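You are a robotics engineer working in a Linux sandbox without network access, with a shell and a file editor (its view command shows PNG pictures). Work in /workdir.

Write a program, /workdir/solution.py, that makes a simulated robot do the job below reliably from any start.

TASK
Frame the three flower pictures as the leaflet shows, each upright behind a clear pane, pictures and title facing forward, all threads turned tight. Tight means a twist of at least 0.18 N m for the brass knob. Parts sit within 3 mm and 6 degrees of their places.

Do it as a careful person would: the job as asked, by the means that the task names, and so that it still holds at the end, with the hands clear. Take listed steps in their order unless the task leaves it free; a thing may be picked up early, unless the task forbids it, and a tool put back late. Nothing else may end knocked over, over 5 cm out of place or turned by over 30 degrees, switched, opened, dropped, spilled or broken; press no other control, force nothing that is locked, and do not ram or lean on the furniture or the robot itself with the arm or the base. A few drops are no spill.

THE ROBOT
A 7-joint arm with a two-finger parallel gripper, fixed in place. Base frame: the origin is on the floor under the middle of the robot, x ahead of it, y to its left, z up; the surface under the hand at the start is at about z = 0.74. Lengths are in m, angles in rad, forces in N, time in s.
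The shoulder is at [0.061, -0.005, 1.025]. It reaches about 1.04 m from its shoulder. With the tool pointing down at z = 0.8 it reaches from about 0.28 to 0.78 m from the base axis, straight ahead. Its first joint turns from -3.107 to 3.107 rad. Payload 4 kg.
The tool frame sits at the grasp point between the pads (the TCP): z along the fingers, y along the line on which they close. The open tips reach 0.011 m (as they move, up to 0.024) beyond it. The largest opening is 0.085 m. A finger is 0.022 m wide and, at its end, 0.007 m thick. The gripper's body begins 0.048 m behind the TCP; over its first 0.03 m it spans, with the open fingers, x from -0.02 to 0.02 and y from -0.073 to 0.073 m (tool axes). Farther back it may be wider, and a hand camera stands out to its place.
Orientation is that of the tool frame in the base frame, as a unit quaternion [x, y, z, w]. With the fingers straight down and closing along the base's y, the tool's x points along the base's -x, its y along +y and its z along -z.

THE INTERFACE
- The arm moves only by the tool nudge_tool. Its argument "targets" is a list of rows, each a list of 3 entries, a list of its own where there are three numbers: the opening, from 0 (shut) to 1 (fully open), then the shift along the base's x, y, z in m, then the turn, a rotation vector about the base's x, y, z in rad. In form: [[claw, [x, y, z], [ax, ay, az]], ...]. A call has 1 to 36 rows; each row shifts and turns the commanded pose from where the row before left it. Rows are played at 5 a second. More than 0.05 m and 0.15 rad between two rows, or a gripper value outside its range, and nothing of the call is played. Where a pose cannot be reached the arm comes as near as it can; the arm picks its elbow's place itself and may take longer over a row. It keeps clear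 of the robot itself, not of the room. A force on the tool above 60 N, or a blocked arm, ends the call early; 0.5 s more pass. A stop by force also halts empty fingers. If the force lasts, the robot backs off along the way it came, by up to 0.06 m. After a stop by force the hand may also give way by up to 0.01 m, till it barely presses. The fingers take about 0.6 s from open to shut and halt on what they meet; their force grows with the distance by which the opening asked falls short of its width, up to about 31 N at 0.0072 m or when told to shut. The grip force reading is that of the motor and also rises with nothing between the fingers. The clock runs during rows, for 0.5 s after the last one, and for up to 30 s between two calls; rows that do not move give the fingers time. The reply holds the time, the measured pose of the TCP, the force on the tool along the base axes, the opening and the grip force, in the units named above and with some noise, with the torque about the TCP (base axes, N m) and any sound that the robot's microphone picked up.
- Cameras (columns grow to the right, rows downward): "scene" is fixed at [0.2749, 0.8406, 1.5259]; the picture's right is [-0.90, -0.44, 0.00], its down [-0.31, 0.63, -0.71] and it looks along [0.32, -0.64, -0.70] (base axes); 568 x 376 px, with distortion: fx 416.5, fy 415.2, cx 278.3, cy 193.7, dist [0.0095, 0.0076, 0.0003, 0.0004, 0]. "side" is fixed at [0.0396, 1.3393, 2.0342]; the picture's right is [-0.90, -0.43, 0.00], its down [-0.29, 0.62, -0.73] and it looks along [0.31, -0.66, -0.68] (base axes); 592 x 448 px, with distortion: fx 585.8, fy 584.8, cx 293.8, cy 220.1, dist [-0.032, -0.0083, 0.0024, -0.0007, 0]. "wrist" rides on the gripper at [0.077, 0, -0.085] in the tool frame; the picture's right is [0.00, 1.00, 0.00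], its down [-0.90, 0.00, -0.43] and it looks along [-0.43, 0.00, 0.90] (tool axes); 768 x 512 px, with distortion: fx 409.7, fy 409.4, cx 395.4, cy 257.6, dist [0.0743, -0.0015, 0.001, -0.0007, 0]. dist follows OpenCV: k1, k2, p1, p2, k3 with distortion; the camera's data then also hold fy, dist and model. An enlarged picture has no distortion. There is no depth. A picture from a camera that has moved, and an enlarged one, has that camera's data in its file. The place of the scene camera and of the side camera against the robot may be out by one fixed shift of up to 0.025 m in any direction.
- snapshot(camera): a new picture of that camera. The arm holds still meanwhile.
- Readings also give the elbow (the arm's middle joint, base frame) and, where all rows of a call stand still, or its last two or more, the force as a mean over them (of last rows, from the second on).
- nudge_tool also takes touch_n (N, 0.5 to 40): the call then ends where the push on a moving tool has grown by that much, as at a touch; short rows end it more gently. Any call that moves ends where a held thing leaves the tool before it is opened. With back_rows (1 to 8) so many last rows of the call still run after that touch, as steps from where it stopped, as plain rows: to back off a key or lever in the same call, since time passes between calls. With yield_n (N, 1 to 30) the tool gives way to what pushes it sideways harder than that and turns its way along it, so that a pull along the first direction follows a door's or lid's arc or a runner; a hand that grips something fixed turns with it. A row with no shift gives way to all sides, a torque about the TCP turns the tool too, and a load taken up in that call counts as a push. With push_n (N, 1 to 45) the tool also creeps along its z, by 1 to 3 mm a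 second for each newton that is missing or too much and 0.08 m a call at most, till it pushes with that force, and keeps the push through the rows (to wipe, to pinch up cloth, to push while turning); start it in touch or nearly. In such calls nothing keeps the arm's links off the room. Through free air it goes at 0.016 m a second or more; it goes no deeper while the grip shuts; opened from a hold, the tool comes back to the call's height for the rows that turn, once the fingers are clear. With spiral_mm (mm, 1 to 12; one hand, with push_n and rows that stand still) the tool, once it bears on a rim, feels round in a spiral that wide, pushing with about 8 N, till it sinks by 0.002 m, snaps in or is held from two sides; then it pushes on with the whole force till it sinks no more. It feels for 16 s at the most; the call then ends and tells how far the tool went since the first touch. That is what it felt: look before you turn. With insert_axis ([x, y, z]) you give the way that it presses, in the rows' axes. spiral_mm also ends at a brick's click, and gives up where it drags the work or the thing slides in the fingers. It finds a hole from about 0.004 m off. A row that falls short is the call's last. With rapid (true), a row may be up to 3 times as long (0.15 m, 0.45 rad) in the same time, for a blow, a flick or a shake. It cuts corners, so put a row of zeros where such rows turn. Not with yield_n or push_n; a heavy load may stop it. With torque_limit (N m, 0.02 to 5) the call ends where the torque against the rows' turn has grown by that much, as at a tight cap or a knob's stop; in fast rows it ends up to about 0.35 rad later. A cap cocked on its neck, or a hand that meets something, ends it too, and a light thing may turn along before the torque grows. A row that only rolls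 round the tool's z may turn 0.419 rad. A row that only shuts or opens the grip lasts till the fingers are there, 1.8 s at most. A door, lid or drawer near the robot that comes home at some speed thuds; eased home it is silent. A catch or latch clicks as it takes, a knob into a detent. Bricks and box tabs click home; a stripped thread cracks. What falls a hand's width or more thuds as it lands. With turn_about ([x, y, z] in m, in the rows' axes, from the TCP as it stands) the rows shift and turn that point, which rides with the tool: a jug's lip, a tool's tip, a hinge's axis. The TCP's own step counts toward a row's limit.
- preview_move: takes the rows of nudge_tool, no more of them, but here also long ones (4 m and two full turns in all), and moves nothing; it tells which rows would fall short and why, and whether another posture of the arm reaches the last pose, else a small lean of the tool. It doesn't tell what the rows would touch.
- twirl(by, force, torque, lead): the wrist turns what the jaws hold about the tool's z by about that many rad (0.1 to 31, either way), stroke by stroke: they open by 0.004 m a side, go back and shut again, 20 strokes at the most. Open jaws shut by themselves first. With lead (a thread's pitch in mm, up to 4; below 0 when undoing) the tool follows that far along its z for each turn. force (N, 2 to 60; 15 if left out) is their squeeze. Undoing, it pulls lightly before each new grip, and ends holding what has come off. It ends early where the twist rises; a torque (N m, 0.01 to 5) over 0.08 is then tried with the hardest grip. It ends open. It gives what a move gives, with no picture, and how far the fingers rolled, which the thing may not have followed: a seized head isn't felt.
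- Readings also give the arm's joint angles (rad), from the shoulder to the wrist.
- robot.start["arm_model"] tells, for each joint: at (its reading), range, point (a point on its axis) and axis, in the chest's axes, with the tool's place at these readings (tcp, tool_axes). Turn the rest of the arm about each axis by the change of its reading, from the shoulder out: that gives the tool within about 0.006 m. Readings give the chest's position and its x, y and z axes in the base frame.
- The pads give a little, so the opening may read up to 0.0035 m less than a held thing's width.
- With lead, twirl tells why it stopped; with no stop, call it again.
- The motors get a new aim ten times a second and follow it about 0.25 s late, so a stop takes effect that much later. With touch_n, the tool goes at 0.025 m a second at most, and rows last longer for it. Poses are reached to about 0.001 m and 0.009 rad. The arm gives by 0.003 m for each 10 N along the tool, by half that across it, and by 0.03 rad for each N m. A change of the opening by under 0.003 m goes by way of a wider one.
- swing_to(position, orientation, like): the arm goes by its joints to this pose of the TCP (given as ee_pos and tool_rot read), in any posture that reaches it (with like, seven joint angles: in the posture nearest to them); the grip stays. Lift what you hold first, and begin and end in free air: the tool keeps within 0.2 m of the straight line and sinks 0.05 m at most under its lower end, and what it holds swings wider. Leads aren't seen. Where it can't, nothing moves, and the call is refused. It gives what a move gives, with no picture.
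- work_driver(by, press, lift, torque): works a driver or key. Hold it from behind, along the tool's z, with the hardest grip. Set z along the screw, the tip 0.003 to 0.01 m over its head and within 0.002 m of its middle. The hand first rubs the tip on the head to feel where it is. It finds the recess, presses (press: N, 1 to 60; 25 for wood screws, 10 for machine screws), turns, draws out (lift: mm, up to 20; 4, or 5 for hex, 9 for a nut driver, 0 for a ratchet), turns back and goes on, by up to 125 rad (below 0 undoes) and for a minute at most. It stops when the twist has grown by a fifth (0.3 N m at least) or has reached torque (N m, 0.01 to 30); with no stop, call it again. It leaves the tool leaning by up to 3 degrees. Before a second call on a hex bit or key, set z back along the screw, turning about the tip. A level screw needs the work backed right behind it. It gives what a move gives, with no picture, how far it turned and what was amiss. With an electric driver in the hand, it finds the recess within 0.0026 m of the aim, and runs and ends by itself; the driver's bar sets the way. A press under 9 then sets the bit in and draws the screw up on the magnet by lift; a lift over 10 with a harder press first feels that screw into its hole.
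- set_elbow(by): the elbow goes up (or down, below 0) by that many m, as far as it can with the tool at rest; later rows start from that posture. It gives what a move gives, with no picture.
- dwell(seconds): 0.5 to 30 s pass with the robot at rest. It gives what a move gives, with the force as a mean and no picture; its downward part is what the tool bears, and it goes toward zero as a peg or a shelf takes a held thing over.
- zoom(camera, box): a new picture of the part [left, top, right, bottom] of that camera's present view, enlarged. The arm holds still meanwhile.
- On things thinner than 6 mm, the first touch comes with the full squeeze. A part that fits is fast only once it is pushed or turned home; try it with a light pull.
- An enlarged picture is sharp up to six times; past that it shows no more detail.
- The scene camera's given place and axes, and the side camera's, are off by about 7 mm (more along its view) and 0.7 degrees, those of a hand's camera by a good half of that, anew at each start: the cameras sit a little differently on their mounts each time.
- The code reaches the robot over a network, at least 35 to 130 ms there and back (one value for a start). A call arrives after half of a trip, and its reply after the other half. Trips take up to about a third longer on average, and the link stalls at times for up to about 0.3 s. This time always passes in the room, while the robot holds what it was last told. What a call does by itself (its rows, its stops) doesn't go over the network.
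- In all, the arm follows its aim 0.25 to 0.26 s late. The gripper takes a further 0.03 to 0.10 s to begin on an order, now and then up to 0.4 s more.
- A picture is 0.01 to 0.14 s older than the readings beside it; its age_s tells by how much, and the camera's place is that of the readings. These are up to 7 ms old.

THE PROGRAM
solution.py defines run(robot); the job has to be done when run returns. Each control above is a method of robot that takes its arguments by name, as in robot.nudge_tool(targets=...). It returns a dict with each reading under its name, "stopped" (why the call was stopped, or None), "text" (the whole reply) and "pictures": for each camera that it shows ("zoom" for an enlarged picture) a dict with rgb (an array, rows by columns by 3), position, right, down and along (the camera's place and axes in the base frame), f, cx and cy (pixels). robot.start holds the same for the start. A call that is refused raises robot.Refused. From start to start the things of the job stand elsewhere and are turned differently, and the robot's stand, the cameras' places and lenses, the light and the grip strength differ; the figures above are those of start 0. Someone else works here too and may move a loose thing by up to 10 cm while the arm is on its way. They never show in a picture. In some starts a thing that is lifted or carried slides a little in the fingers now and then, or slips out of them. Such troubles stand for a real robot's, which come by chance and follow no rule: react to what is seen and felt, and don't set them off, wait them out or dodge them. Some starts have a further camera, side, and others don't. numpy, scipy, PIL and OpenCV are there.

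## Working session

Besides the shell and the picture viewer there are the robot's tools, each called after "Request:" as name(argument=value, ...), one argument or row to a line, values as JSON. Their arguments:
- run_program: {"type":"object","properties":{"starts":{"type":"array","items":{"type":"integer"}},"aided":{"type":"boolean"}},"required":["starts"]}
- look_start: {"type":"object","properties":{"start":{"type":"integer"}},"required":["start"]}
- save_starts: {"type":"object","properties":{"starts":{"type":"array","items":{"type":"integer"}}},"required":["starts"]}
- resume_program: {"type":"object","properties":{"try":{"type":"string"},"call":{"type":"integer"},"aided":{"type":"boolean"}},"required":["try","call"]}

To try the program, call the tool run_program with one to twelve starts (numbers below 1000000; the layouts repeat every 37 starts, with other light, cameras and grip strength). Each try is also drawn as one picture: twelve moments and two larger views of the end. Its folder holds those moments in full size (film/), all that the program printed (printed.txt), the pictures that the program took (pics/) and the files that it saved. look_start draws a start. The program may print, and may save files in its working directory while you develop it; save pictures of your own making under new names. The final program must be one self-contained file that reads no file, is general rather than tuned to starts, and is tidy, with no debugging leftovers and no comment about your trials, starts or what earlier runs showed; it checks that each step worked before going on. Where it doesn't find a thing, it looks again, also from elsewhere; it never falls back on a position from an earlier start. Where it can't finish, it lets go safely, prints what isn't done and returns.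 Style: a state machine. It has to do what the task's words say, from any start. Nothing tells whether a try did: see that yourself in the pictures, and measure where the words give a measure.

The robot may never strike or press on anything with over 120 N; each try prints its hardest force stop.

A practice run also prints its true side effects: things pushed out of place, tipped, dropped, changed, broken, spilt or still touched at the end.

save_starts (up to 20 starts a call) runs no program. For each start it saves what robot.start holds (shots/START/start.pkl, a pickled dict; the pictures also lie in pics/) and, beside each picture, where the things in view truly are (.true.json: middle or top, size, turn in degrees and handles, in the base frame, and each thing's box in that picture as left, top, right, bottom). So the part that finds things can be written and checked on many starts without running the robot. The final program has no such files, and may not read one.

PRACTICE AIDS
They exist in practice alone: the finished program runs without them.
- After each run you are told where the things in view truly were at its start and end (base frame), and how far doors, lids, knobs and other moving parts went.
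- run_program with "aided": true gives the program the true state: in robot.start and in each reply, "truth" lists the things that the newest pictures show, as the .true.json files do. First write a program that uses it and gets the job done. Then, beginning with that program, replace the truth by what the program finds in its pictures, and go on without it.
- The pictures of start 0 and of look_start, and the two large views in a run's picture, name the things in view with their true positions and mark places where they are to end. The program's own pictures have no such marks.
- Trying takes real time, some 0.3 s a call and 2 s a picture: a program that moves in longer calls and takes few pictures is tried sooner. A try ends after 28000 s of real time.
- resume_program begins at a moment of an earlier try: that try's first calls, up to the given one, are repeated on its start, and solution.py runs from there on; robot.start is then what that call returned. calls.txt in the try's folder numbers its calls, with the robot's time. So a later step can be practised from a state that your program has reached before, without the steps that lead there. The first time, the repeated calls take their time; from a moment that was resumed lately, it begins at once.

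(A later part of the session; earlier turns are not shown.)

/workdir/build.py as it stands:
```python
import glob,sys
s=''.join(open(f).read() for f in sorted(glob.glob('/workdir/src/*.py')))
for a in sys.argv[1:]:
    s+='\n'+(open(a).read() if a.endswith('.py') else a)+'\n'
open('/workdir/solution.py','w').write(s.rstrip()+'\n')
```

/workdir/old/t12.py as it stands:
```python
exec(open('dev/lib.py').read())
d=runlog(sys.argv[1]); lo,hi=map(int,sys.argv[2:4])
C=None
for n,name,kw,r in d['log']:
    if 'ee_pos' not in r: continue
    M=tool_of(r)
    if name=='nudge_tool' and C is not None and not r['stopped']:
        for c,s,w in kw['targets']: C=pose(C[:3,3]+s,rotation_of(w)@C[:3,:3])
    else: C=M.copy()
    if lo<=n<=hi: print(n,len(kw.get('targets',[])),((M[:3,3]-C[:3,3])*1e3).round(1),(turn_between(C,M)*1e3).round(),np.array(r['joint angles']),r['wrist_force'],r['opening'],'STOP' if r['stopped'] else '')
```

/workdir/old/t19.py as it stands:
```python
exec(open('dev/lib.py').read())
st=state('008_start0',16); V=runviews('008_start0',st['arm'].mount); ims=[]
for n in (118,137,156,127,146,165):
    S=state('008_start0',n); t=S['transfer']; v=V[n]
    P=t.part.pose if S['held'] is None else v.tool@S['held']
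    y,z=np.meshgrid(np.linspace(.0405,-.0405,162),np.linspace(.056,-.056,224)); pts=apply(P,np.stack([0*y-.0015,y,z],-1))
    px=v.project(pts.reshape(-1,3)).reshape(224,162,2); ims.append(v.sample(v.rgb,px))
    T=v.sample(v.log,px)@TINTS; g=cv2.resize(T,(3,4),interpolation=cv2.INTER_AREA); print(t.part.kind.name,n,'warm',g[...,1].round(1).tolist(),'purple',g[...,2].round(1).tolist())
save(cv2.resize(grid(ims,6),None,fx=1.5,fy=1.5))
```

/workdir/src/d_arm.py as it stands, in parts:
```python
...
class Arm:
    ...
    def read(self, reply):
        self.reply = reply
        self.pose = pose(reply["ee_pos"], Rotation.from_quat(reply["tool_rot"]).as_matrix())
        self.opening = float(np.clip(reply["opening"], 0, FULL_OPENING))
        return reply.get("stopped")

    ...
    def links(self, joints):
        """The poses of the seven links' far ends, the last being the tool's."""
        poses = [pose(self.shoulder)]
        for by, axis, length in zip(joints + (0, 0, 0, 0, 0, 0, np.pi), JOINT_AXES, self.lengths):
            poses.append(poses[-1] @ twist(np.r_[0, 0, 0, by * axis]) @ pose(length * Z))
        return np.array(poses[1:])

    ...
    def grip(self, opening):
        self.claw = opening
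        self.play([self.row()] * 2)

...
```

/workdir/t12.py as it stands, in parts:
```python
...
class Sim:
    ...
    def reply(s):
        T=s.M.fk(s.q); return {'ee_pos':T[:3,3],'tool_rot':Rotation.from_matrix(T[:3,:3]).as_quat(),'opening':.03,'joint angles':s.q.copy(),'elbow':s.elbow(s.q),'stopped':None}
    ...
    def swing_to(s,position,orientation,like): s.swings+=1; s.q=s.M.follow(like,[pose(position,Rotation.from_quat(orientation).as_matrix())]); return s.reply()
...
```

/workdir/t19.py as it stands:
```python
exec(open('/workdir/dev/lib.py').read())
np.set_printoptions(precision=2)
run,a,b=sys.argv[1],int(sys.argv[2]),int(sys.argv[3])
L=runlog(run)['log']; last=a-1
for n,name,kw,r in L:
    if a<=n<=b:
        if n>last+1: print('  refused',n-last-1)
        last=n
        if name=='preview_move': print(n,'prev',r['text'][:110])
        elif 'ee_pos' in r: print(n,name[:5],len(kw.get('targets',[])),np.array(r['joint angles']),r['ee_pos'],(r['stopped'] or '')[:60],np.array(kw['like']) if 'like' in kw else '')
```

```bash
cd /workdir && python t19.py 015_start16 1 110 | grep -v prev | cut -c1-190; grep -n "SETBACK" runs/015_start16/notes.txt
```

```text
3 nudge 36 [ 0.6  -0.03  0.43  1.97  0.06  0.8   0.12] [0.4625, 0.058, 1.0451]  
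4 nudge 5 [ 0.55 -0.06  0.45  2.02  0.1   0.74 -0.15] [0.4623, 0.0218, 1.0434]  
7 nudge 22 [ 0.    0.49  0.26  2.01 -1.22  1.1   2.38] [0.5022, 0.1586, 0.9484]  
10 nudge 29 [ 1.44  0.25  0.83  1.74  0.09  0.88 -0.71] [0.4599, 0.2736, 1.0462]  
13 nudge 9 [ 1.49  0.58  0.67  1.32 -0.    0.94 -0.71] [0.4392, 0.4989, 1.0392]  
16 nudge 18 [ 0.99  0.68  0.73  1.3  -0.31  1.21 -0.92] [0.5476, 0.2778, 0.9631]  
19 nudge 33 [ 2.25  1.41  1.55  2.35 -0.21  0.54 -1.36] [0.3592, 0.1317, 0.9575]  
21 nudge 36 [ 2.9   0.46  1.67  1.28 -1.06  1.11 -0.9 ] [-0.1817, 0.5793, 1.3124]  
22 nudge 5 [ 3.06  0.65  2.07  1.48 -1.5   1.25 -0.65] [-0.2244, 0.5431, 1.3305]  
  refused 3
26 nudge 31 [ 2.47  0.67  2.07  1.48 -2.33  2.05 -0.96] [-0.1553, 0.4896, 1.4484]  
  refused 3
30 nudge 31 [ 2.1   0.1   1.41  1.47 -2.41  1.3  -1.07] [0.1927, 0.4627, 1.6756]  
  refused 1
32 swing 0 [ 1.84  0.05  0.63  1.49 -0.85  1.23 -1.95] [0.0031, 0.5004, 1.2663]  [ 1.9   0.07  0.71  1.46 -0.87  1.25 -1.95]
  refused 1
34 swing 0 [ 1.89  0.03  0.56  1.5  -0.47  1.22 -2.16] [0.033, 0.4689, 1.2048]  [ 1.8   0.05  0.47  1.48 -0.47  1.22 -2.17]
35 swing 0 [ 1.73  0.04  0.27  1.48 -0.09  1.22 -2.38] [0.0826, 0.4575, 1.1801]  [ 1.77  0.05  0.31  1.47 -0.09  1.22 -2.38]
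36 swing 0 [ 1.79  0.04  0.22  1.46  0.28  1.2  -2.59] [0.1356, 0.4627, 1.1951]  [ 1.74  0.05  0.16  1.46  0.29  1.21 -2.6 ]
  refused 1
39 nudge 15 [ 1.67  0.49 -0.05  2.23  0.68  1.26 -2.84] [0.218, 0.1806, 0.9262]  
42 nudge 32 [ 0.05  0.35  0.01  1.51 -0.04  1.41 -0.27] [0.467, 0.0281, 1.0239]  
45 nudge 29 [ 2.3   1.19  1.37  1.96 -0.88  0.13 -0.42] [0.3387, 0.5256, 0.9425]  
48 nudge 25 [ 2.1   1.53  1.72  2.35 -0.68  0.69 -0.84] [0.3695, 0.0981, 0.9277]  
50 nudge 36 [ 2.67  0.5   1.49  1.31 -1.14  1.35 -0.73] [-0.1842, 0.5597, 1.2168]  
51 nudge 9 [ 3.06  0.69  2.11  1.48 -1.72  1.59 -0.49] [-0.3093, 0.4668, 1.331]  
52 swing 0 [ 1.2   0.05 -0.01  1.45 -2.13 -1.2   0.47] [0.4481, 0.3439, 1.3228]  [ 1.22  0.05  0.    1.45 -2.13 -1.2   0.47]
54 nudge 16 [ 1.19  0.36 -0.03  2.29 -2.12 -1.31  0.46] [0.3673, 0.0992, 0.9935]  
57 nudge 36 [ 0.24  0.92  0.53  0.81 -0.42  1.59  0.65] [0.6697, 0.0455, 0.9428]  
58 nudge 5 [ 0.16  0.96  0.58  0.7  -0.31  1.76  0.65] [0.6453, -0.041, 0.9574]  
61 nudge 7 [ 0.15  0.94  0.64  0.84 -0.48  1.59  0.3 ] [0.6627, -0.0463, 0.9294]  
64 nudge 27 [ 2.04  1.    1.5   2.18 -0.05  0.74 -1.45] [0.3714, 0.1282, 0.952]  
67 nudge 28 [ 2.17  1.36  1.49  2.19 -0.2   0.78 -1.48] [0.347, 0.1392, 0.9312]  
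70 nudge 36 [ 0.57  0.8   0.76  1.22 -0.24  1.63  0.17] [0.5149, 0.0398, 0.9522]  
71 nudge 14 [ 0.27  0.82  0.67  1.17 -0.37  1.52  0.5 ] [0.5696, -0.0373, 0.9218]  
74 nudge 9 [ 0.18  0.96  0.6   0.79 -0.37  1.63  0.69] [0.6584, -0.0337, 0.9325]  
77 nudge 7 [ 0.08  1.09  0.61  0.51 -0.48  1.77  0.31] [0.6934, -0.039, 0.921]  
80 nudge 10 [ 0.21  0.89  0.71  0.86 -0.61  1.73 -0.36] [0.6344, 0.0158, 0.9686]  
83 nudge 36 [ 2.36  1.3   1.64  2.44 -0.17  0.55 -1.34] [0.3269, 0.1069, 0.9688]  
84 nudge 4 [ 2.36  1.4   1.52  2.48 -0.24  0.5  -1.38] [0.3224, 0.095, 0.9438]  
86 nudge 36 [ 2.84  0.4   1.38  1.29 -0.83  1.02 -1.04] [-0.2045, 0.5746, 1.2616]  
87 nudge 7 [ 3.06  0.77  2.18  1.47 -1.7   1.42 -0.69] [-0.2819, 0.5133, 1.3432]  
88 swing 0 [0.21 0.04 0.18 1.46 0.   1.2  0.1 ] [0.5267, 0.0151, 1.1877]  [0.04 0.05 0.   1.45 0.01 1.2  0.09]
90 nudge 19 [ 0.07  1.04  0.15  0.4  -0.12  1.84  0.13] [0.6923, 0.0244, 0.9728]  
93 nudge 34 [ 1.67  0.36  0.41  2.32  0.94  1.11 -2.56] [0.3408, 0.1368, 0.9768]  
96 nudge 35 [ 0.04  0.99  0.04  0.67 -0.03  1.6   0.03] [0.6877, 0.0193, 0.9198]  
99 nudge 6 [-0.05  0.88  0.04  0.91 -0.02  1.55  0.11] [0.6305, -0.0435, 0.92]  
6:#25 t69 SETBACK in survey the arm cannot swing round
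24:#29 t91 SETBACK in search the arm cannot swing round
37:#37 t116 SETBACK in search the arm cannot swing round
```

```bash
cd /workdir && for s in 1 7 19; do echo == $s; python t19.py 015_start$s 1 100000 | grep -v prev | grep -B3 -A3 -E "refused" | cut -c1-150 | head -50; done
```

```text
== 1
93 nudge 2 [-0.21  0.88  1.01  1.97 -0.82  1.    0.88] [0.298, -0.2765, 0.7837]  
94 nudge 7 [-0.17  0.83  1.07  1.95 -0.76  1.06  0.84] [0.2998, -0.2773, 0.8145]  
95 nudge 22 [ 0.01  0.04  0.97  1.48 -0.82  1.11  0.89] [0.5161, -0.274, 1.2806]  
  refused 2
98 swing 0 [ 0.22  0.02  0.77  1.49 -1.07  0.52  0.65] [0.6497, -0.1871, 1.4098]  [ 0.17  0.05  0.73  1.47 -1.11  0.53  0.67]
  refused 1
101 nudge 3 [ 0.22  0.03  0.77  1.45 -1.04  0.54  0.6 ] [0.6496, -0.1878, 1.4199]  
103 nudge 36 [ 0.92  1.02  1.07  1.8  -0.12  1.28 -1.48] [0.362, -0.0526, 0.8784]  
104 nudge 11 [ 1.19  1.49  1.19  1.93 -0.05  1.07 -1.92] [0.3591, -0.1015, 0.8732]  
== 7
24 nudge 25 [ 2.27  1.35  1.34  1.81 -0.24  0.18 -1.22] [0.3399, 0.5626, 0.9167]  
27 nudge 24 [ 2.41  1.04  1.57  1.96 -0.14  1.13 -1.48] [0.258, 0.2538, 0.9762]  
29 nudge 19 [ 2.69  0.64  2.06  1.47 -1.07  1.67 -0.77] [-0.0036, 0.4843, 1.2015]  
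  refused 3
33 nudge 31 [ 2.03  0.65  1.92  1.48 -1.78  2.05 -0.67] [0.0904, 0.5332, 1.2909]  
34 swing 0 [ 0.53  0.05  0.1   1.45 -0.34  1.2   1.21] [0.4401, 0.2841, 1.2025]  [ 0.44  0.05  0.    1.45 -0.33  1.2   1.19]
36 nudge 20 [ 0.44  1.16 -0.01  0.59 -0.31  1.25  1.19] [0.6895, 0.4055, 0.8485]  
== 19
13 nudge 11 [ 1.49  0.75  0.78  1.06 -0.18  1.08 -0.67] [0.4461, 0.5622, 1.0384]  
16 nudge 17 [ 1.05  0.82  0.82  1.08 -0.41  1.36 -0.98] [0.5562, 0.3445, 0.9649]  
18 nudge 14 [ 1.14  0.04  0.69  1.48 -0.47  1.21 -0.94] [0.4145, 0.3221, 1.2115]  
  refused 1
20 swing 0 [ 1.39  0.04  0.26  1.47 -0.83  0.03 -0.45] [0.3242, 0.583, 1.4808]  [ 1.47  0.04  0.35  1.46 -0.93  0.03 -0.35]
  refused 1
22 swing 0 [ 1.5   0.03  0.2   1.47 -0.97 -0.26 -0.28] [0.2903, 0.5839, 1.5327]  [ 1.49  0.04  0.2   1.47 -0.97 -0.27 -0.28]
23 swing 0 [ 1.59  0.04  0.13  1.47 -1.09 -0.56 -0.13] [0.2654, 0.5694, 1.5587]  [ 1.6   0.04  0.13  1.46 -1.11 -0.56 -0.11]
  refused 1
26 nudge 29 [ 1.32 -0.01  0.29  1.61 -0.85 -0.01 -0.03] [0.3842, 0.5341, 1.4268]  
28 nudge 20 [ 0.87  0.29  0.68  1.52 -0.18  1.49  0.03] [0.4214, 0.1453, 1.0642]  
31 nudge 11 [ 0.86  0.31  0.64  1.51 -0.19  1.41  0.1 ] [0.4449, 0.1665, 1.0539]  
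```

```bash
cd /workdir && cat > dev/exp_swing.py <<'E'
def run(robot):
    np.set_printoptions(precision=2,suppress=True,linewidth=200)
    arm=Arm(robot); f=open('notes.txt','w')
    def sw(q):
        q=np.array(q,float); T=arm.links(q)[-1]
        try:
            arm.read(robot.swing_to(position=T[:3,3].tolist(),like=q.tolist(),orientation=Rotation.from_matrix(T[:3,:3]).as_quat().tolist())); res=arm.reply['stopped'] or 'ok'
        except robot.Refused as e: res='REF '+str(e)
        print(q,T[:3,3],res[:260],'' if res!='ok' else np.abs(arm.joints-q).max().round(2),file=f,flush=True); return res=='ok'
    N=[0.3,0.05,0,1.45,0,1.2,0]
    sw(N)
    for claw in (0.085,0.022):
        arm.grip(claw); print('claw',claw,file=f)
        sw([0.01,0.04,0.97,1.48,-0.82,1.11,0.89]); sw([0.33,.045,.485,1.465,-1.4,-0.045,0.45]); sw([0.65,.05,0,1.45,-1.98,-1.2,0.01])
        sw([1.14,0.04,0.69,1.48,-0.47,1.21,-0.94]); sw([1.8,.05,0,1.45,-1.39,-1.2,0.24]); sw([1.7,.05,0.06,1.45,-1.25,-.88,0.06])
        sw([1.79,0.04,0.22,1.46,0.28,1.2,-2.59]); sw([1.7,0.05,0,1.45,0.67,1.2,-2.83]); sw([2.28,.5,1.55,1.47,-1.58,1.84,-1.43]); sw(N)
E
python build.py dev/exp_swing.py
```

```text
(no output)
```

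Request:
run_program(
  starts=[1,19],
)

```text
start 1: the program ran to its end; ended at 56 s after 23 calls; force stops 0; side effects: none; picture: runs/017_start1/film.png
truly, at the start (base frame, m): grooved post middle [0.305, -0.207, 0.766], turned -135.0 degrees; grooved post middle [0.267, -0.245, 0.766], turned -135.0 degrees; grooved post middle [0.228, -0.284, 0.766], turned -135.0 degrees; grooved post middle [0.189, -0.323, 0.766], turned -135.0 degrees; fern picture middle [0.75, 0.12, 0.808], turned -135.0 degrees; acrylic pane middle [0.325, -0.347, 0.808], turned -135.0 degrees; rose picture middle [0.622, 0.148, 0.808], turned -135.0 degrees; acrylic pane middle [0.364, -0.385, 0.808], turned -135.0 degrees; poppy picture middle [0.771, -0.014, 0.808], turned -135.0 degrees; acrylic pane middle [0.403, -0.424, 0.808], turned -135.0 degrees; top rail middle [0.655, -0.219, 0.759], turned -123.0 degrees; title plate middle [0.502, 0.028, 0.763], turned -135.0 degrees; brass knob middle [0.172, -0.202, 0.755], turned 154.0 degrees; brass knob middle [0.346, -0.176, 0.767], turned -9.0 degrees; frame foot middle [0.553, -0.164, 0.831], turned -135.0 degrees; framing board middle [0.516, -0.127, 0.753], turned -135.0 degrees
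truly, at the end (base frame, m): grooved post middle [0.305, -0.207, 0.766], turned -135.0 degrees; grooved post middle [0.267, -0.245, 0.766], turned -135.0 degrees; grooved post middle [0.228, -0.284, 0.766], turned -135.0 degrees; grooved post middle [0.189, -0.323, 0.766], turned -135.0 degrees; fern picture middle [0.75, 0.12, 0.808], turned -135.0 degrees; acrylic pane middle [0.325, -0.347, 0.808], turned -135.0 degrees; rose picture middle [0.622, 0.148, 0.808], turned -135.0 degrees; acrylic pane middle [0.364, -0.385, 0.808], turned -135.0 degrees; poppy picture middle [0.771, -0.014, 0.808], turned -135.0 degrees; acrylic pane middle [0.403, -0.424, 0.808], turned -135.0 degrees; top rail middle [0.655, -0.219, 0.759], turned -123.0 degrees; title plate middle [0.502, 0.028, 0.763], turned -135.0 degrees; brass knob middle [0.172, -0.202, 0.755], turned 154.0 degrees; brass knob middle [0.346, -0.176, 0.767], turned -9.0 degrees

start 19: the program ran to its end; ended at 56 s after 23 calls; force stops 0; side effects: none; picture: runs/017_start19/film.png
truly, at the start (base frame, m): grooved post middle [0.412, 0.12, 0.766], turned -90.0 degrees; grooved post middle [0.412, 0.065, 0.766], turned -90.0 degrees; grooved post middle [0.412, 0.01, 0.766], turned -90.0 degrees; grooved post middle [0.412, -0.045, 0.766], turned -90.0 degrees; fern picture middle [0.495, 0.665, 0.808], turned -90.0 degrees; acrylic pane middle [0.525, 0.035, 0.808], turned -90.0 degrees; rose picture middle [0.385, 0.595, 0.808], turned -90.0 degrees; acrylic pane middle [0.58, 0.035, 0.808], turned -90.0 degrees; poppy picture middle [0.605, 0.585, 0.808], turned -90.0 degrees; acrylic pane middle [0.635, 0.035, 0.808], turned -90.0 degrees; top rail middle [0.316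, 0.468, 0.747], turned -89.0 degrees; title plate middle [0.385, 0.425, 0.763], turned -90.0 degrees; brass knob middle [0.653, 0.257, 0.767], turned -30.0 degrees; brass knob middle [0.408, 0.199, 0.767], turned -53.0 degrees; framing board middle [0.505, 0.325, 0.753], turned -90.0 degrees
truly, at the end (base frame, m): grooved post middle [0.412, 0.12, 0.766], turned -90.0 degrees; grooved post middle [0.412, 0.065, 0.766], turned -90.0 degrees; grooved post middle [0.412, 0.01, 0.766], turned -90.0 degrees; grooved post middle [0.412, -0.045, 0.766], turned -90.0 degrees; fern picture middle [0.495, 0.665, 0.808], turned -90.0 degrees; acrylic pane middle [0.525, 0.035, 0.808], turned -90.0 degrees; rose picture middle [0.385, 0.595, 0.808], turned -90.0 degrees; acrylic pane middle [0.58, 0.035, 0.808], turned -90.0 degrees; poppy picture middle [0.605, 0.585, 0.808], turned -90.0 degrees; acrylic pane middle [0.635, 0.035, 0.808], turned -90.0 degrees; top rail middle [0.316, 0.468, 0.747], turned -89.0 degrees; title plate middle [0.385, 0.425, 0.763], turned -90.0 degrees; brass knob middle [0.653, 0.257, 0.767], turned -30.0 degrees; brass knob middle [0.408, 0.199, 0.767], turned -53.0 degrees
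```

```bash
cd /workdir && cat runs/017_start1/notes.txt; echo; diff runs/017_start1/notes.txt runs/017_start19/notes.txt | cut -c1-120
```

```text
[0.3  0.05 0.   1.45 0.   1.2  0.  ] [0.51 0.14 1.19] ok 0.08
claw 0.085
[ 0.01  0.04  0.97  1.48 -0.82  1.11  0.89] [ 0.5  -0.27  1.28] ok 0.49
[ 0.33  0.04  0.48  1.47 -1.4  -0.04  0.45] [ 0.69 -0.1   1.49] ok 0.07
[ 0.65  0.05  0.    1.45 -1.98 -1.2   0.01] [0.58 0.06 1.36] ok 0.02
[ 1.14  0.04  0.69  1.48 -0.47  1.21 -0.94] [0.41 0.32 1.21] ok 0.3
[ 1.8   0.05  0.    1.45 -1.39 -1.2   0.24] [0.24 0.5  1.53] REF it found no way there; nothing moved 
[ 1.7   0.05  0.06  1.45 -1.25 -0.88  0.06] [0.25 0.54 1.56] REF it found no way there; nothing moved 
[ 1.79  0.04  0.22  1.46  0.28  1.2  -2.59] [0.14 0.46 1.2 ] REF it found no way there; nothing moved 
[ 1.7   0.05  0.    1.45  0.67  1.2  -2.83] [0.18 0.48 1.25] REF it found no way there; nothing moved 
[ 2.28  0.5   1.55  1.47 -1.58  1.84 -1.43] [-0.08  0.51  1.27] REF it found no way there; nothing moved 
[0.3  0.05 0.   1.45 0.   1.2  0.  ] [0.51 0.14 1.19] ok 0.18
claw 0.022
[ 0.01  0.04  0.97  1.48 -0.82  1.11  0.89] [ 0.5  -0.27  1.28] ok 0.26
[ 0.33  0.04  0.48  1.47 -1.4  -0.04  0.45] [ 0.69 -0.1   1.49] ok 0.15
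[ 0.65  0.05  0.    1.45 -1.98 -1.2   0.01] [0.58 0.06 1.36] ok 0.05
[ 1.14  0.04  0.69  1.48 -0.47  1.21 -0.94] [0.41 0.32 1.21] ok 0.45
[ 1.8   0.05  0.    1.45 -1.39 -1.2   0.24] [0.24 0.5  1.53] REF it found no way there; nothing moved 
[ 1.7   0.05  0.06  1.45 -1.25 -0.88  0.06] [0.25 0.54 1.56] REF it found no way there; nothing moved 
[ 1.79  0.04  0.22  1.46  0.28  1.2  -2.59] [0.14 0.46 1.2 ] REF it found no way there; nothing moved 
[ 1.7   0.05  0.    1.45  0.67  1.2  -2.83] [0.18 0.48 1.25] REF it found no way there; nothing moved 
[ 2.28  0.5   1.55  1.47 -1.58  1.84 -1.43] [-0.08  0.51  1.27] REF it found no way there; nothing moved 
[0.3  0.05 0.   1.45 0.   1.2  0.  ] [0.51 0.14 1.19] ok 0.07

1c1
< [0.3  0.05 0.   1.45 0.   1.2  0.  ] [0.51 0.14 1.19] ok 0.08
---
> [0.3  0.05 0.   1.45 0.   1.2  0.  ] [0.51 0.14 1.19] ok 0.17
3,6c3,6
< [ 0.01  0.04  0.97  1.48 -0.82  1.11  0.89] [ 0.5  -0.27  1.28] ok 0.49
< [ 0.33  0.04  0.48  1.47 -1.4  -0.04  0.45] [ 0.69 -0.1   1.49] ok 0.07
< [ 0.65  0.05  0.    1.45 -1.98 -1.2   0.01] [0.58 0.06 1.36] ok 0.02
< [ 1.14  0.04  0.69  1.48 -0.47  1.21 -0.94] [0.41 0.32 1.21] ok 0.3
---
> [ 0.01  0.04  0.97  1.48 -0.82  1.11  0.89] [ 0.5  -0.27  1.28] ok 0.27
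> [ 0.33  0.04  0.48  1.47 -1.4  -0.04  0.45] [ 0.69 -0.1   1.49] ok 0.16
> [ 0.65  0.05  0.    1.45 -1.98 -1.2   0.01] [0.58 0.06 1.36] ok 0.05
> [ 1.14  0.04  0.69  1.48 -0.47  1.21 -0.94] [0.41 0.32 1.21] ok 0.42
12c12
< [0.3  0.05 0.   1.45 0.   1.2  0.  ] [0.51 0.14 1.19] ok 0.18
---
> [0.3  0.05 0.   1.45 0.   1.2  0.  ] [0.51 0.14 1.19] ok 0.08
14,17c14,17
< [ 0.01  0.04  0.97  1.48 -0.82  1.11  0.89] [ 0.5  -0.27  1.28] ok 0.26
< [ 0.33  0.04  0.48  1.47 -1.4  -0.04  0.45] [ 0.69 -0.1   1.49] ok 0.15
< [ 0.65  0.05  0.    1.45 -1.98 -1.2   0.01] [0.58 0.06 1.36] ok 0.05
< [ 1.14  0.04  0.69  1.48 -0.47  1.21 -0.94] [0.41 0.32 1.21] ok 0.45
---
> [ 0.01  0.04  0.97  1.48 -0.82  1.11  0.89] [ 0.5  -0.27  1.28] ok 0.35
> [ 0.33  0.04  0.48  1.47 -1.4  -0.04  0.45] [ 0.69 -0.1   1.49] ok 0.25
> [ 0.65  0.05  0.    1.45 -1.98 -1.2   0.01] [0.58 0.06 1.36] ok 0.14
> [ 1.14  0.04  0.69  1.48 -0.47  1.21 -0.94] [0.41 0.32 1.21] ok 0.43
23c23
< [0.3  0.05 0.   1.45 0.   1.2  0.  ] [0.51 0.14 1.19] ok 0.07
---
> [0.3  0.05 0.   1.45 0.   1.2  0.  ] [0.51 0.14 1.19] ok 0.04
```

View /workdir/runs/017_start19/film.png

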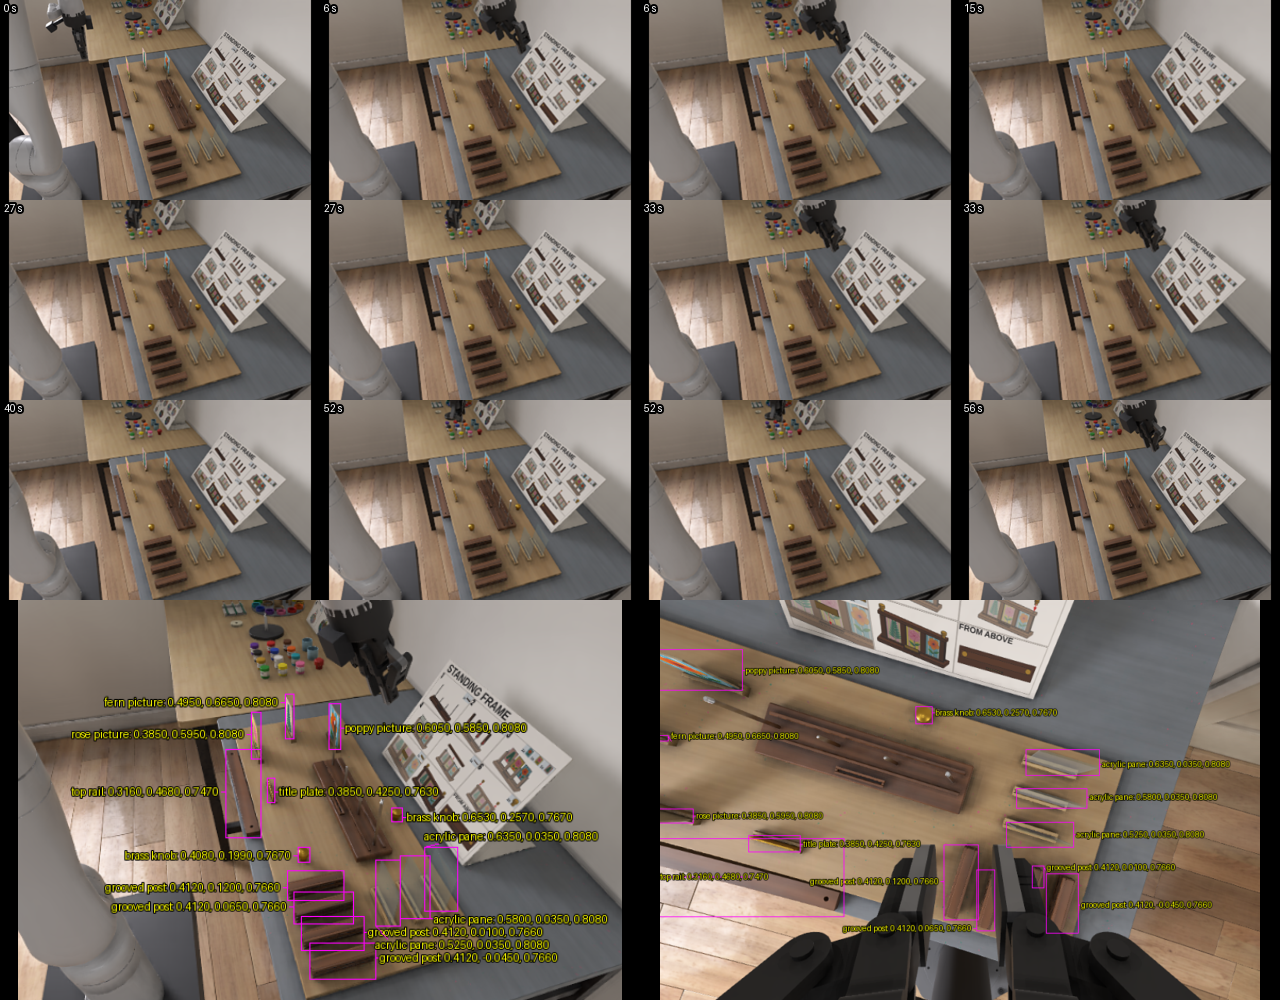

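```bash
cd /workdir && cat t12.py; cat t16.py; grep -l set_elbow runs/*/calls.txt | head; grep -h ELBOW runs/*/notes.txt runs/*/printed.txt | head -20
```

```text
exec(open('/workdir/dev/lib.py').read()); exec(open('dev/dls.py').read())
np.set_printoptions(precision=2)
class Sim:
    class Refused(Exception): pass
    def __init__(s,st): s.start=st; s.M=Model(st); s.q=np.array(st['joint angles']); s.swings=0; s.elb=0; s.rows=0
    def reply(s):
        T=s.M.fk(s.q); return {'ee_pos':T[:3,3],'tool_rot':Rotation.from_matrix(T[:3,:3]).as_quat(),'opening':.03,'joint angles':s.q.copy(),'elbow':s.elbow(s.q),'stopped':None}
    def elbow(s,q): return arm.links(q)[1,:3,3]
    def poses(s,targets):
        T=s.M.fk(s.q); ps=[]
        for c,d,w in targets:
            n=int(max(np.linalg.norm(d)/.025,np.linalg.norm(w)/.07))+1
            for k in range(n): T=pose(T[:3,3]+np.array(d)/n,rotation_of(np.array(w)/n)@T[:3,:3]); ps.append(T)
        return ps
    def nudge_tool(s,targets,**k): s.q=s.M.follow(s.q,s.poses(targets)); s.rows+=len(targets); return s.reply()
    def preview_move(s,targets):
        ps=s.poses(targets); q=s.M.follow(s.q,ps); T=s.M.fk(q); return dict(text='fall short' if distance(T,ps[-1])>.004 or angle(T,ps[-1])>.03 else 'ok')
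    def swing_to(s,position,orientation,like): s.swings+=1; s.q=s.M.follow(like,[pose(position,Rotation.from_quat(orientation).as_matrix())]); return s.reply()
    def set_elbow(s,by):
        s.elb+=1; T=s.M.fk(s.q); z0=s.elbow(s.q)[2]
        for i in range(80):
            n=np.linalg.svd(s.M.fk(s.q,True)[1])[2][-1]; c=[s.M.follow(s.q+g*.05*n,[T]) for g in (1,-1)]; b=max(c,key=lambda q:s.elbow(q)[2])
            if s.elbow(b)[2]<=s.elbow(s.q)[2] or s.elbow(s.q)[2]>z0+by: break
            s.q=b
        return s.reply()
for run in sys.argv[1:]:
    d=runlog(run); L=d['log']; st=shot(int(run.split('start')[1]))[0]; sim=Sim(st); arm=Arm(sim); room=state(run,40)['room']; room.parts=[]; t=time.time()
    goals=[]
    for i,(n,name,kw,r) in enumerate(L):
        if name=='snapshot' and kw['camera']=='wrist' and n<345:
            p=[x[3] for x in L[:i] if 'ee_pos' in x[3]][-1]; prev=[x[1] for x in L[max(0,i-4):i]]
            goals.append((n,tool_of(p),'preview_move' in prev))
    for n,g,trav in goals:
        a,b,c=sim.swings,sim.elb,sim.rows
        try:
            if trav: arm.travel(g,room.obstacles())
            else: arm.move(g)
        except Setback as e: print(n,'SETBACK',e)
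        if trav and (sim.swings>a or abs(sim.q[4])>1.5 or abs(sim.q[2])>1): print(n,sim.q,'pred',arm.predicted,'want',arm.postures(g)[0],'swing'*(sim.swings-a),'elb'*(sim.elb-b),sim.rows-c)
    print(run,len(goals),'swings',sim.swings,'elbow',sim.elb,'rows',sim.rows,time.time()-t)
exec(open('/workdir/dev/lib.py').read())
class R: pass
for s in map(int,sys.argv[1:]):
    st,T=shot(s); r=R(); r.start=st; arm=Arm(r); F=true_fixture(T)
    vs=[View(st['pictures']['scene'],np.zeros(6))]
    room=Room(F,find_leaflet(vs,F)[1]); room.parts=true_parts(T,F); t0=time.time(); out=[]
    if room.missing(): print(s,'missing',[k.name for k in room.missing()])
    for place in PLACES:
        if not room.loose(place.kind): continue
        for it in range(5):
            e=early_transfer(arm,room,[]) if place is PLACES[0] else None
            t=e or next_transfer(arm,room,place,[])
            if t is None: out.append('NONE '+place.kind.name+str([apply(inverse(F),p.pose[:3,3]) for p in room.loose(place.kind)])); p=room.loose(place.kind)[0]; p.pose,p.place=room.target(place),place; break
            out.append(('E:' if e else '' if t.place else 'r:')+t.part.kind.name.split()[-1][:4]+f'{t.grasp.tilt}/{t.cost:.1f}'+(str((inverse(F)@t.pick)[:3,1:].T.round(3)).replace('\n','') if e else '')+('N' if t.grasp.play<.01 else '')+(str(apply(inverse(F),t.target[:3,3])[:2]) if e else ''))
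            t.part.pose,t.part.place=t.target,t.place
            if t.place: break
    print(s,f'{time.time()-t0:.0f}s',' '.join(out),flush=True)
runs/008_start0/calls.txt
runs/009_start0/calls.txt
runs/011_start0/calls.txt
runs/014_start1/calls.txt
runs/014_start16/calls.txt
runs/014_start5/calls.txt
#68 t157 ELBOW [0.3482, 0.1537, 1.2883] [0.504, 0.888, 0.323, 2.285, -1.031, -1.093, -0.134] [0.5802, -0.1267, 0.9011] time: 156.6 | ee_pos: [0.5802, -0.1267, 0.9011] | tool_rot: [0.734, -0.303, 0.561, 0.234] | wrist_force: [
#96 t213 ELBOW [-0.337, -0.0171, 0.8838] [-3.061, 1.923, -2.323, 2.171, -2.258, -1.541, -2.672] [0.0293, -0.2607, 0.9434] time: 213.1 | ee_pos: [0.0293, -0.2607, 0.9434] | tool_rot: [0.874, -0.118, 0.467, 0.063] | wrist_force: [
#105 t242 ELBOW [0.0643, -0.2357, 1.3745] [-1.51, 0.606, -0.939, 2.035, -2.475, -0.84, 2.538] [0.299, -0.2742, 0.857] time: 242.2 | ee_pos: [0.299, -0.2742, 0.857] | tool_rot: [0.924, -0.384, 0.0, 0.001] | wrist_force: [-0.3
#20 t48 ELBOW [-0.188, 0.2227, 1.2813] [2.431, 0.901, 0.813, 2.293, -1.47, -0.581, 0.059] [0.225, 0.438, 0.9105] time: 47.9 | ee_pos: [0.225, 0.438, 0.9105] | tool_rot: [0.804, 0.19, 0.55, -0.127] | wrist_force: [1.0, -
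#87 t198 ELBOW [0.2369, 0.3473, 1.1785] [1.11, 1.197, -0.12, 2.037, -1.946, -1.642, -0.127] [0.4094, 0.121, 0.8685] time: 198.1 | ee_pos: [0.4094, 0.121, 0.8685] | tool_rot: [0.653, -0.271, 0.654, 0.269] | wrist_force: [0.
#157 t293 ELBOW [0.244, 0.3476, 1.1783] [1.098, 1.197, -0.138, 2.035, -1.939, -1.656, -0.124] [0.4098, 0.1224, 0.8686] time: 292.6 | ee_pos: [0.4098, 0.1224, 0.8686] | tool_rot: [0.656, -0.268, 0.652, 0.27] | wrist_force: [-0
#337 t576 ELBOW [0.2127, -0.1213, 1.3975] [-0.618, 0.487, -1.435, 2.065, -2.318, -0.347, 2.793] [0.4564, 0.2999, 1.0257] time: 576.2 | ee_pos: [0.4564, 0.2999, 1.0257] | tool_rot: [0.827, 0.428, 0.324, -0.166] | wrist_force: [-
#354 t625 ELBOW [0.2109, -0.1131, 1.4051] [-0.592, 0.473, -1.403, 2.056, -2.368, -0.339, 2.829] [0.4572, 0.304, 1.0256] time: 625.2 | ee_pos: [0.4572, 0.304, 1.0256] | tool_rot: [0.829, 0.427, 0.321, -0.168] | wrist_force: [0.
#383 t699 ELBOW [0.2052, -0.1119, 1.4055] [-0.602, 0.466, -1.4, 2.065, -2.377, -0.321, 2.845] [0.457, 0.3017, 1.0251] time: 699.2 | ee_pos: [0.457, 0.3017, 1.0251] | tool_rot: [0.827, 0.428, 0.325, -0.167] | wrist_force: [0.
#67 t167 ELBOW [0.1583, 0.3301, 1.267] [1.304, 0.948, 1.093, 1.855, -3.03, 0.237, 2.133] [0.6993, 0.2741, 0.9675] time: 167.1 | ee_pos: [0.6993, 0.2741, 0.9675] | tool_rot: [0.842, 0.001, 0.539, -0.001] | wrist_force: [-
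#90 t212 ELBOW [0.2076, 0.2683, 1.3149] [1.093, 0.805, 0.97, 2.021, -3.051, 0.459, 2.361] [0.6997, 0.1773, 0.967] time: 211.6 | ee_pos: [0.6997, 0.1773, 0.967] | tool_rot: [0.845, -0.001, 0.535, -0.003] | wrist_force: [0
#289 t483 ELBOW [0.3508, -0.2835, 1.1318] [-0.75, 1.326, -1.044, 1.454, -3.056, -0.867, -1.438] [0.5909, 0.1204, 0.8152] time: 483.1 | ee_pos: [0.5909, 0.1204, 0.8152] | tool_rot: [0.629, 0.626, 0.326, -0.326] | wrist_force: [0
#299 t495 ELBOW [0.4268, -0.1599, 1.157] [-0.394, 1.264, -1.143, 0.85, -3.035, -1.225, -1.702] [0.7148, 0.205, 0.9535] time: 494.8 | ee_pos: [0.7148, 0.205, 0.9535] | tool_rot: [0.626, 0.629, 0.324, -0.327] | wrist_force: [0.
#47 t77 ELBOW [0.2343, 0.2906, 1.2771] [1.051, 0.925, 0.302, 1.915, -0.96, -0.92, 0.12] [0.6454, 0.3239, 0.9045] time: 76.7 | ee_pos: [0.6454, 0.3239, 0.9045] | tool_rot: [0.794, -0.001, 0.607, 0.0] | wrist_force: [-0.5
#88 t144 ELBOW [0.0732, -0.4173, 1.0574] [-1.525, 1.503, -1.035, 2.218, 1.222, -0.356, 0.571] [0.5442, -0.0744, 0.8723] time: 143.9 | ee_pos: [0.5442, -0.0744, 0.8723] | tool_rot: [0.737, 0.2, 0.623, -0.168] | wrist_force: [0.
#250 t364 ELBOW [0.3879, -0.122, 1.2603] [-0.332, 0.984, -0.354, 1.709, -0.925, 0.869, 2.435] [0.5418, 0.2018, 0.8166] time: 364.1 | ee_pos: [0.5418, 0.2018, 0.8166] | tool_rot: [0.628, 0.627, 0.323, -0.328] | wrist_force: [-
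#47 t81 ELBOW [0.4101, -0.1142, 1.2299] [-0.302, 1.061, -0.005, 1.794, -1.232, 1.475, 2.866] [0.4969, 0.1712, 0.8726] time: 80.8 | ee_pos: [0.4969, 0.1712, 0.8726] | tool_rot: [0.544, 0.544, 0.452, -0.452] | wrist_force: [-0
```

```bash
cd /workdir && grep -n -m1 "== start_thread" runs/015_start2/notes.txt; awk '/== start_thread/{f=1} f' runs/015_start2/notes.txt | head -75 | cut -c1-260
```

```text
220:#351 t712 == start_thread real 1135
#351 t712 == start_thread real 1135
#353 t716    down 2.756 2.754 5.326 [ 0.517  2.613 -0.225] [-1.9, -0.7, -0.4] [-0.01, 0.06, 0.0] 0.026 2.500 None
#354 t718 pull True [-0.3 -0.0 2.9 | 0 0 0] [0.4, -0.4, 1.8]
#357 t724    back [ 0.517  2.513 -1.225] [ 0.98  -0.96   0.207] 1.641
#359 t730    down 4.041 4.039 4.683 [0.122 0.397 0.118] [-1.5, -0.3, 1.0] [0.01, 0.06, -0.02] 0.026 3.400 None
#362 t736    back [0.043 0.624 1.22 ] [ 0.574 -1.368 -0.136] 1.637
#364 t739    down 4.046 1.525 4.441 [-0.048 -0.848  0.26 ] [-1.1, -0.4, -0.2] [-0.01, -0.02, 0.0] 0.026 2.300 stopped in row 5: the held thing left the tool; the commanded pose is now the measured one
#364 t739 == tighten real 1186
#367 t742    back [-0.048 -0.948  0.16 ] [ 0.359 -0.01  -0.143] 0.716
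#373 t751    firm None 0.161 [-0.074 -0.275  0.573] [-0.9, 1.3, 1.1] [-0.11, -0.19, 0.01] 0.026 [0.013 0.007 0.003]
#377 t756 torque -0.010
#380 t760    back [-0.266 -0.054  0.26 ] [ 0.405  0.994 -0.073] 1.944
#382 t766    down 4.346 4.344 3.749 [-0.236  0.934 -0.422] [0.0, 0.6, 1.1] [-0.03, 0.01, 0.01] 0.026 2.700 None
#385 t772    back [-0.359  0.907 -0.525] [1.272 0.008 0.094] 1.665
#387 t777    down 4.067 4.070 3.102 [-0.016 -0.426  0.318] [0.6, -0.1, 1.1] [-0.01, 0.02, -0.02] 0.026 3.100 None
#390 t783    back [-0.016 -0.127  1.218] [ 0.684 -0.218 -0.269] 1.641
#392 t787    down 4.041 1.530 2.859 [-0.66  -1.716 -0.197] [0.7, 0.2, -0.2] [-0.02, -0.02, -0.04] 0.026 1.900 stopped in row 5: the held thing left the tool; the commanded pose is now the measured one
#392 t787 == tighten real 1252
#395 t790    back [-0.517 -1.748 -0.094] [1.102 0.02  0.502] 0.738
#401 t799    firm None 0.175 [-0.431 -0.258  0.922] [-1.2, 1.2, -0.4] [-0.21, -0.09, 0.01] 0.026 [ 0.01  -0.022 -0.002]
#405 t804 torque 0.017
#408 t809    back [-0.013  0.315  0.127] [0.861 0.21  0.615] 1.906
#410 t813    down 4.306 1.785 2.574 [-0.27   0.21   0.233] [0.8, -0.1, -0.3] [-0.06, -0.02, -0.01] 0.025 2.300 stopped in row 6: the held thing left the tool; the commanded pose is now the measured one
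#410 t813 == tighten real 1292
#413 t815    back [-0.27   0.21   0.133] [-0.221  0.122 -0.274] 0.780
#419 t825    firm None 0.222 [-0.162 -0.015  0.448] [-0.6, 0.9, -0.2] [-0.18, -0.2, 0.02] 0.026 [ 0.    -0.01   0.003]
#423 t829 torque -0.010
#426 t833    back [-0.274  0.279  0.146] [0.677 0.405 0.118] 1.824
#428 t839    down 4.224 4.228 1.902 [-0.772  0.264  0.198] [1.9, 1.3, 1.5] [0.01, -0.03, 0.0] 0.026 2.500 None
#431 t845    back [-0.26   0.787  0.508] [ 0.748 -0.673  0.024] 1.653
#433 t848    down 4.053 1.472 1.668 [-0.668 -0.323  0.041] [-0.4, -1.7, 0.2] [-0.07, -0.02, -0.07] 0.026 2.300 stopped in row 5: the held thing left the tool; the commanded pose is now the measured one
#433 t848 == tighten real 1346
#436 t851    back [-0.676 -0.37   0.034] [-0.39   0.643  0.339] 0.726
#442 t860    firm None 0.171 [-0.201  0.213  0.65 ] [-0.6, 0.3, 0.0] [-0.12, -0.19, 0.04] 0.026 [-0.018 -0.007 -0.007]
#446 t865 torque 0.032
#449 t869    back [-0.284  0.103  0.528] [ 0.244  0.172 -0.104] 1.894
#451 t875    down 4.294 4.298 0.985 [-0.546 -0.471 -0.431] [2.0, 1.9, 0.7] [0.03, 0.0, 0.04] 0.026 3.600 None
#454 t881    back [-0.281  0.711 -0.121] [ 0.568 -1.095  0.691] 1.604
#456 t886    down 4.004 4.005 0.347 [-0.443 -0.515  0.028] [1.5, 2.4, 1.9] [0.01, -0.04, -0.05] 0.026 2.600 None
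#459 t892    back [-0.389  0.061  0.645] [ 1.149  0.126 -0.531] 1.651
#461 t895    down 4.051 1.332 0.135 [-0.739 -0.139  0.072] [0.1, -1.0, -1.2] [-0.01, -0.01, -0.04] 0.026 1.400 stopped in row 5: the held thing left the tool; the commanded pose is now the measured one
#461 t895 == tighten real 1419
#464 t898    back [-0.739 -0.139  0.072] [ 0.361 -0.739  0.072] 0.731
#470 t907    firm None 0.171 [-0.804 -0.5    0.295] [3.5, -1.1, -0.2] [-0.19, -0.31, -0.02] 0.026 [-0.003  0.013  0.007]
#474 t911 torque 0.012
#477 t916    back [-0.299 -0.578  0.177] [0.522 0.246 0.473] 1.895
#479 t922    down 4.295 4.292 -0.548 [-0.844  1.134  0.09 ] [1.8, -0.1, 1.2] [0.01, 0.0, -0.01] 0.026 3.200 None
#482 t928    back [-0.044  0.834  1.29 ] [ 0.471 -0.129 -0.713] 1.600
#484 t936    down 4.000 3.998 -1.184 [-0.76   0.62  -0.421] [0.8, 0.4, 0.3] [0.0, 0.04, -0.07] 0.026 2.900 None
#484 t936 == tighten real 1479
#487 t940    back [-0.76   0.72  -0.421] [ 0.158 -1.395 -0.093] 0.297
#493 t949    firm stopped in row 5: the torque grew by the amount asked; the commanded pose is now the measured one 0.140 [-0.983 -1.2    0.108] [-0.1, 0.3, 0.3] [0.03, -0.05, -0.09] 0.025 [ 0.015 -0.007 -0.01 ]
#497 t953 torque -0.005
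#500 t958    back [-0.983 -1.2    0.008] [-0.211 -0.005 -0.047] 2.283
#502 t966    down 4.681 4.682 -1.929 [-0.624  0.878 -0.428] [0.1, 0.5, 2.1] [0.02, 0.0, 0.04] 0.027 3.900 None
#502 t966 == tighten real 1522
#505 t971    back [-0.452  1.    -0.029] [-0.447 -0.937  0.014] 0.276
#511 t979    firm stopped in row 5: the torque grew by the amount asked; the commanded pose is now the measured one 0.117 [-0.336 -0.416  0.511] [-0.3, -0.4, -0.8] [0.09, 0.07, -0.15] 0.026 [0.005 0.    0.015]
#515 t983 torque -0.060
#518 t988    back [-0.228 -0.418  0.511] [0.51  0.922 0.666] 2.285
#520 t996    down 4.685 4.688 -2.675 [-0.761  0.717 -0.136] [-0.1, -0.6, 1.0] [-0.02, 0.06, -0.06] 0.026 3.400 None
#520 t996 == tighten real 1568
#523 t1001    back [-0.761  0.817 -0.136] [-0.379 -0.369 -0.103] 0.271
#529 t1010    firm stopped in row 6: the torque grew by the amount asked; the commanded pose is now the measured one 0.086 [-0.34  -0.405  0.596] [0.0, -1.8, -0.4] [-0.08, -0.06, -0.08] 0.026 [-0.003 -0.022 -0.015]
#533 t1014 torque 0.043
#536 t1019    back [-0.332 -0.508  0.696] [0.137 0.787 0.051] 2.286
#538 t1027    down 4.686 3.849 -3.287 [-1.23   0.283 -0.819] [-1.2, 0.1, 0.0] [-0.04, 0.03, 0.01] 0.027 4.400 stopped in row 11: the held thing left the tool; the commanded pose is now the measured one
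#538 t1027 == tighten real 1607
#541 t1030    back [-1.23   0.283 -0.719] [ 0.472  0.105 -0.221] 0.426
#547 t1039    firm stopped in row 6: the torque grew by the amount asked; the commanded pose is now the measured one 0.246 [0.159 0.401 0.788] [0.4, 0.0, 1.2] [-0.1, -0.03, -0.12] 0.026 [-0.005  0.002  0.017]
#551 t1044 torque -0.070
#554 t1048    back [0.145 0.427 0.791] [-0.053  0.613  0.132] 2.217
#556 t1058    down 4.617 4.621 -4.022 [-0.578  1.146 -0.036] [-0.3, -0.8, -0.7] [-0.01, 0.01, -0.02] 0.026 3.800 None
#556 t1058 == tighten real 1646
#559 t1062    back [-0.578  1.146 -0.036] [ 0.879 -0.529 -0.109] 0.290
```

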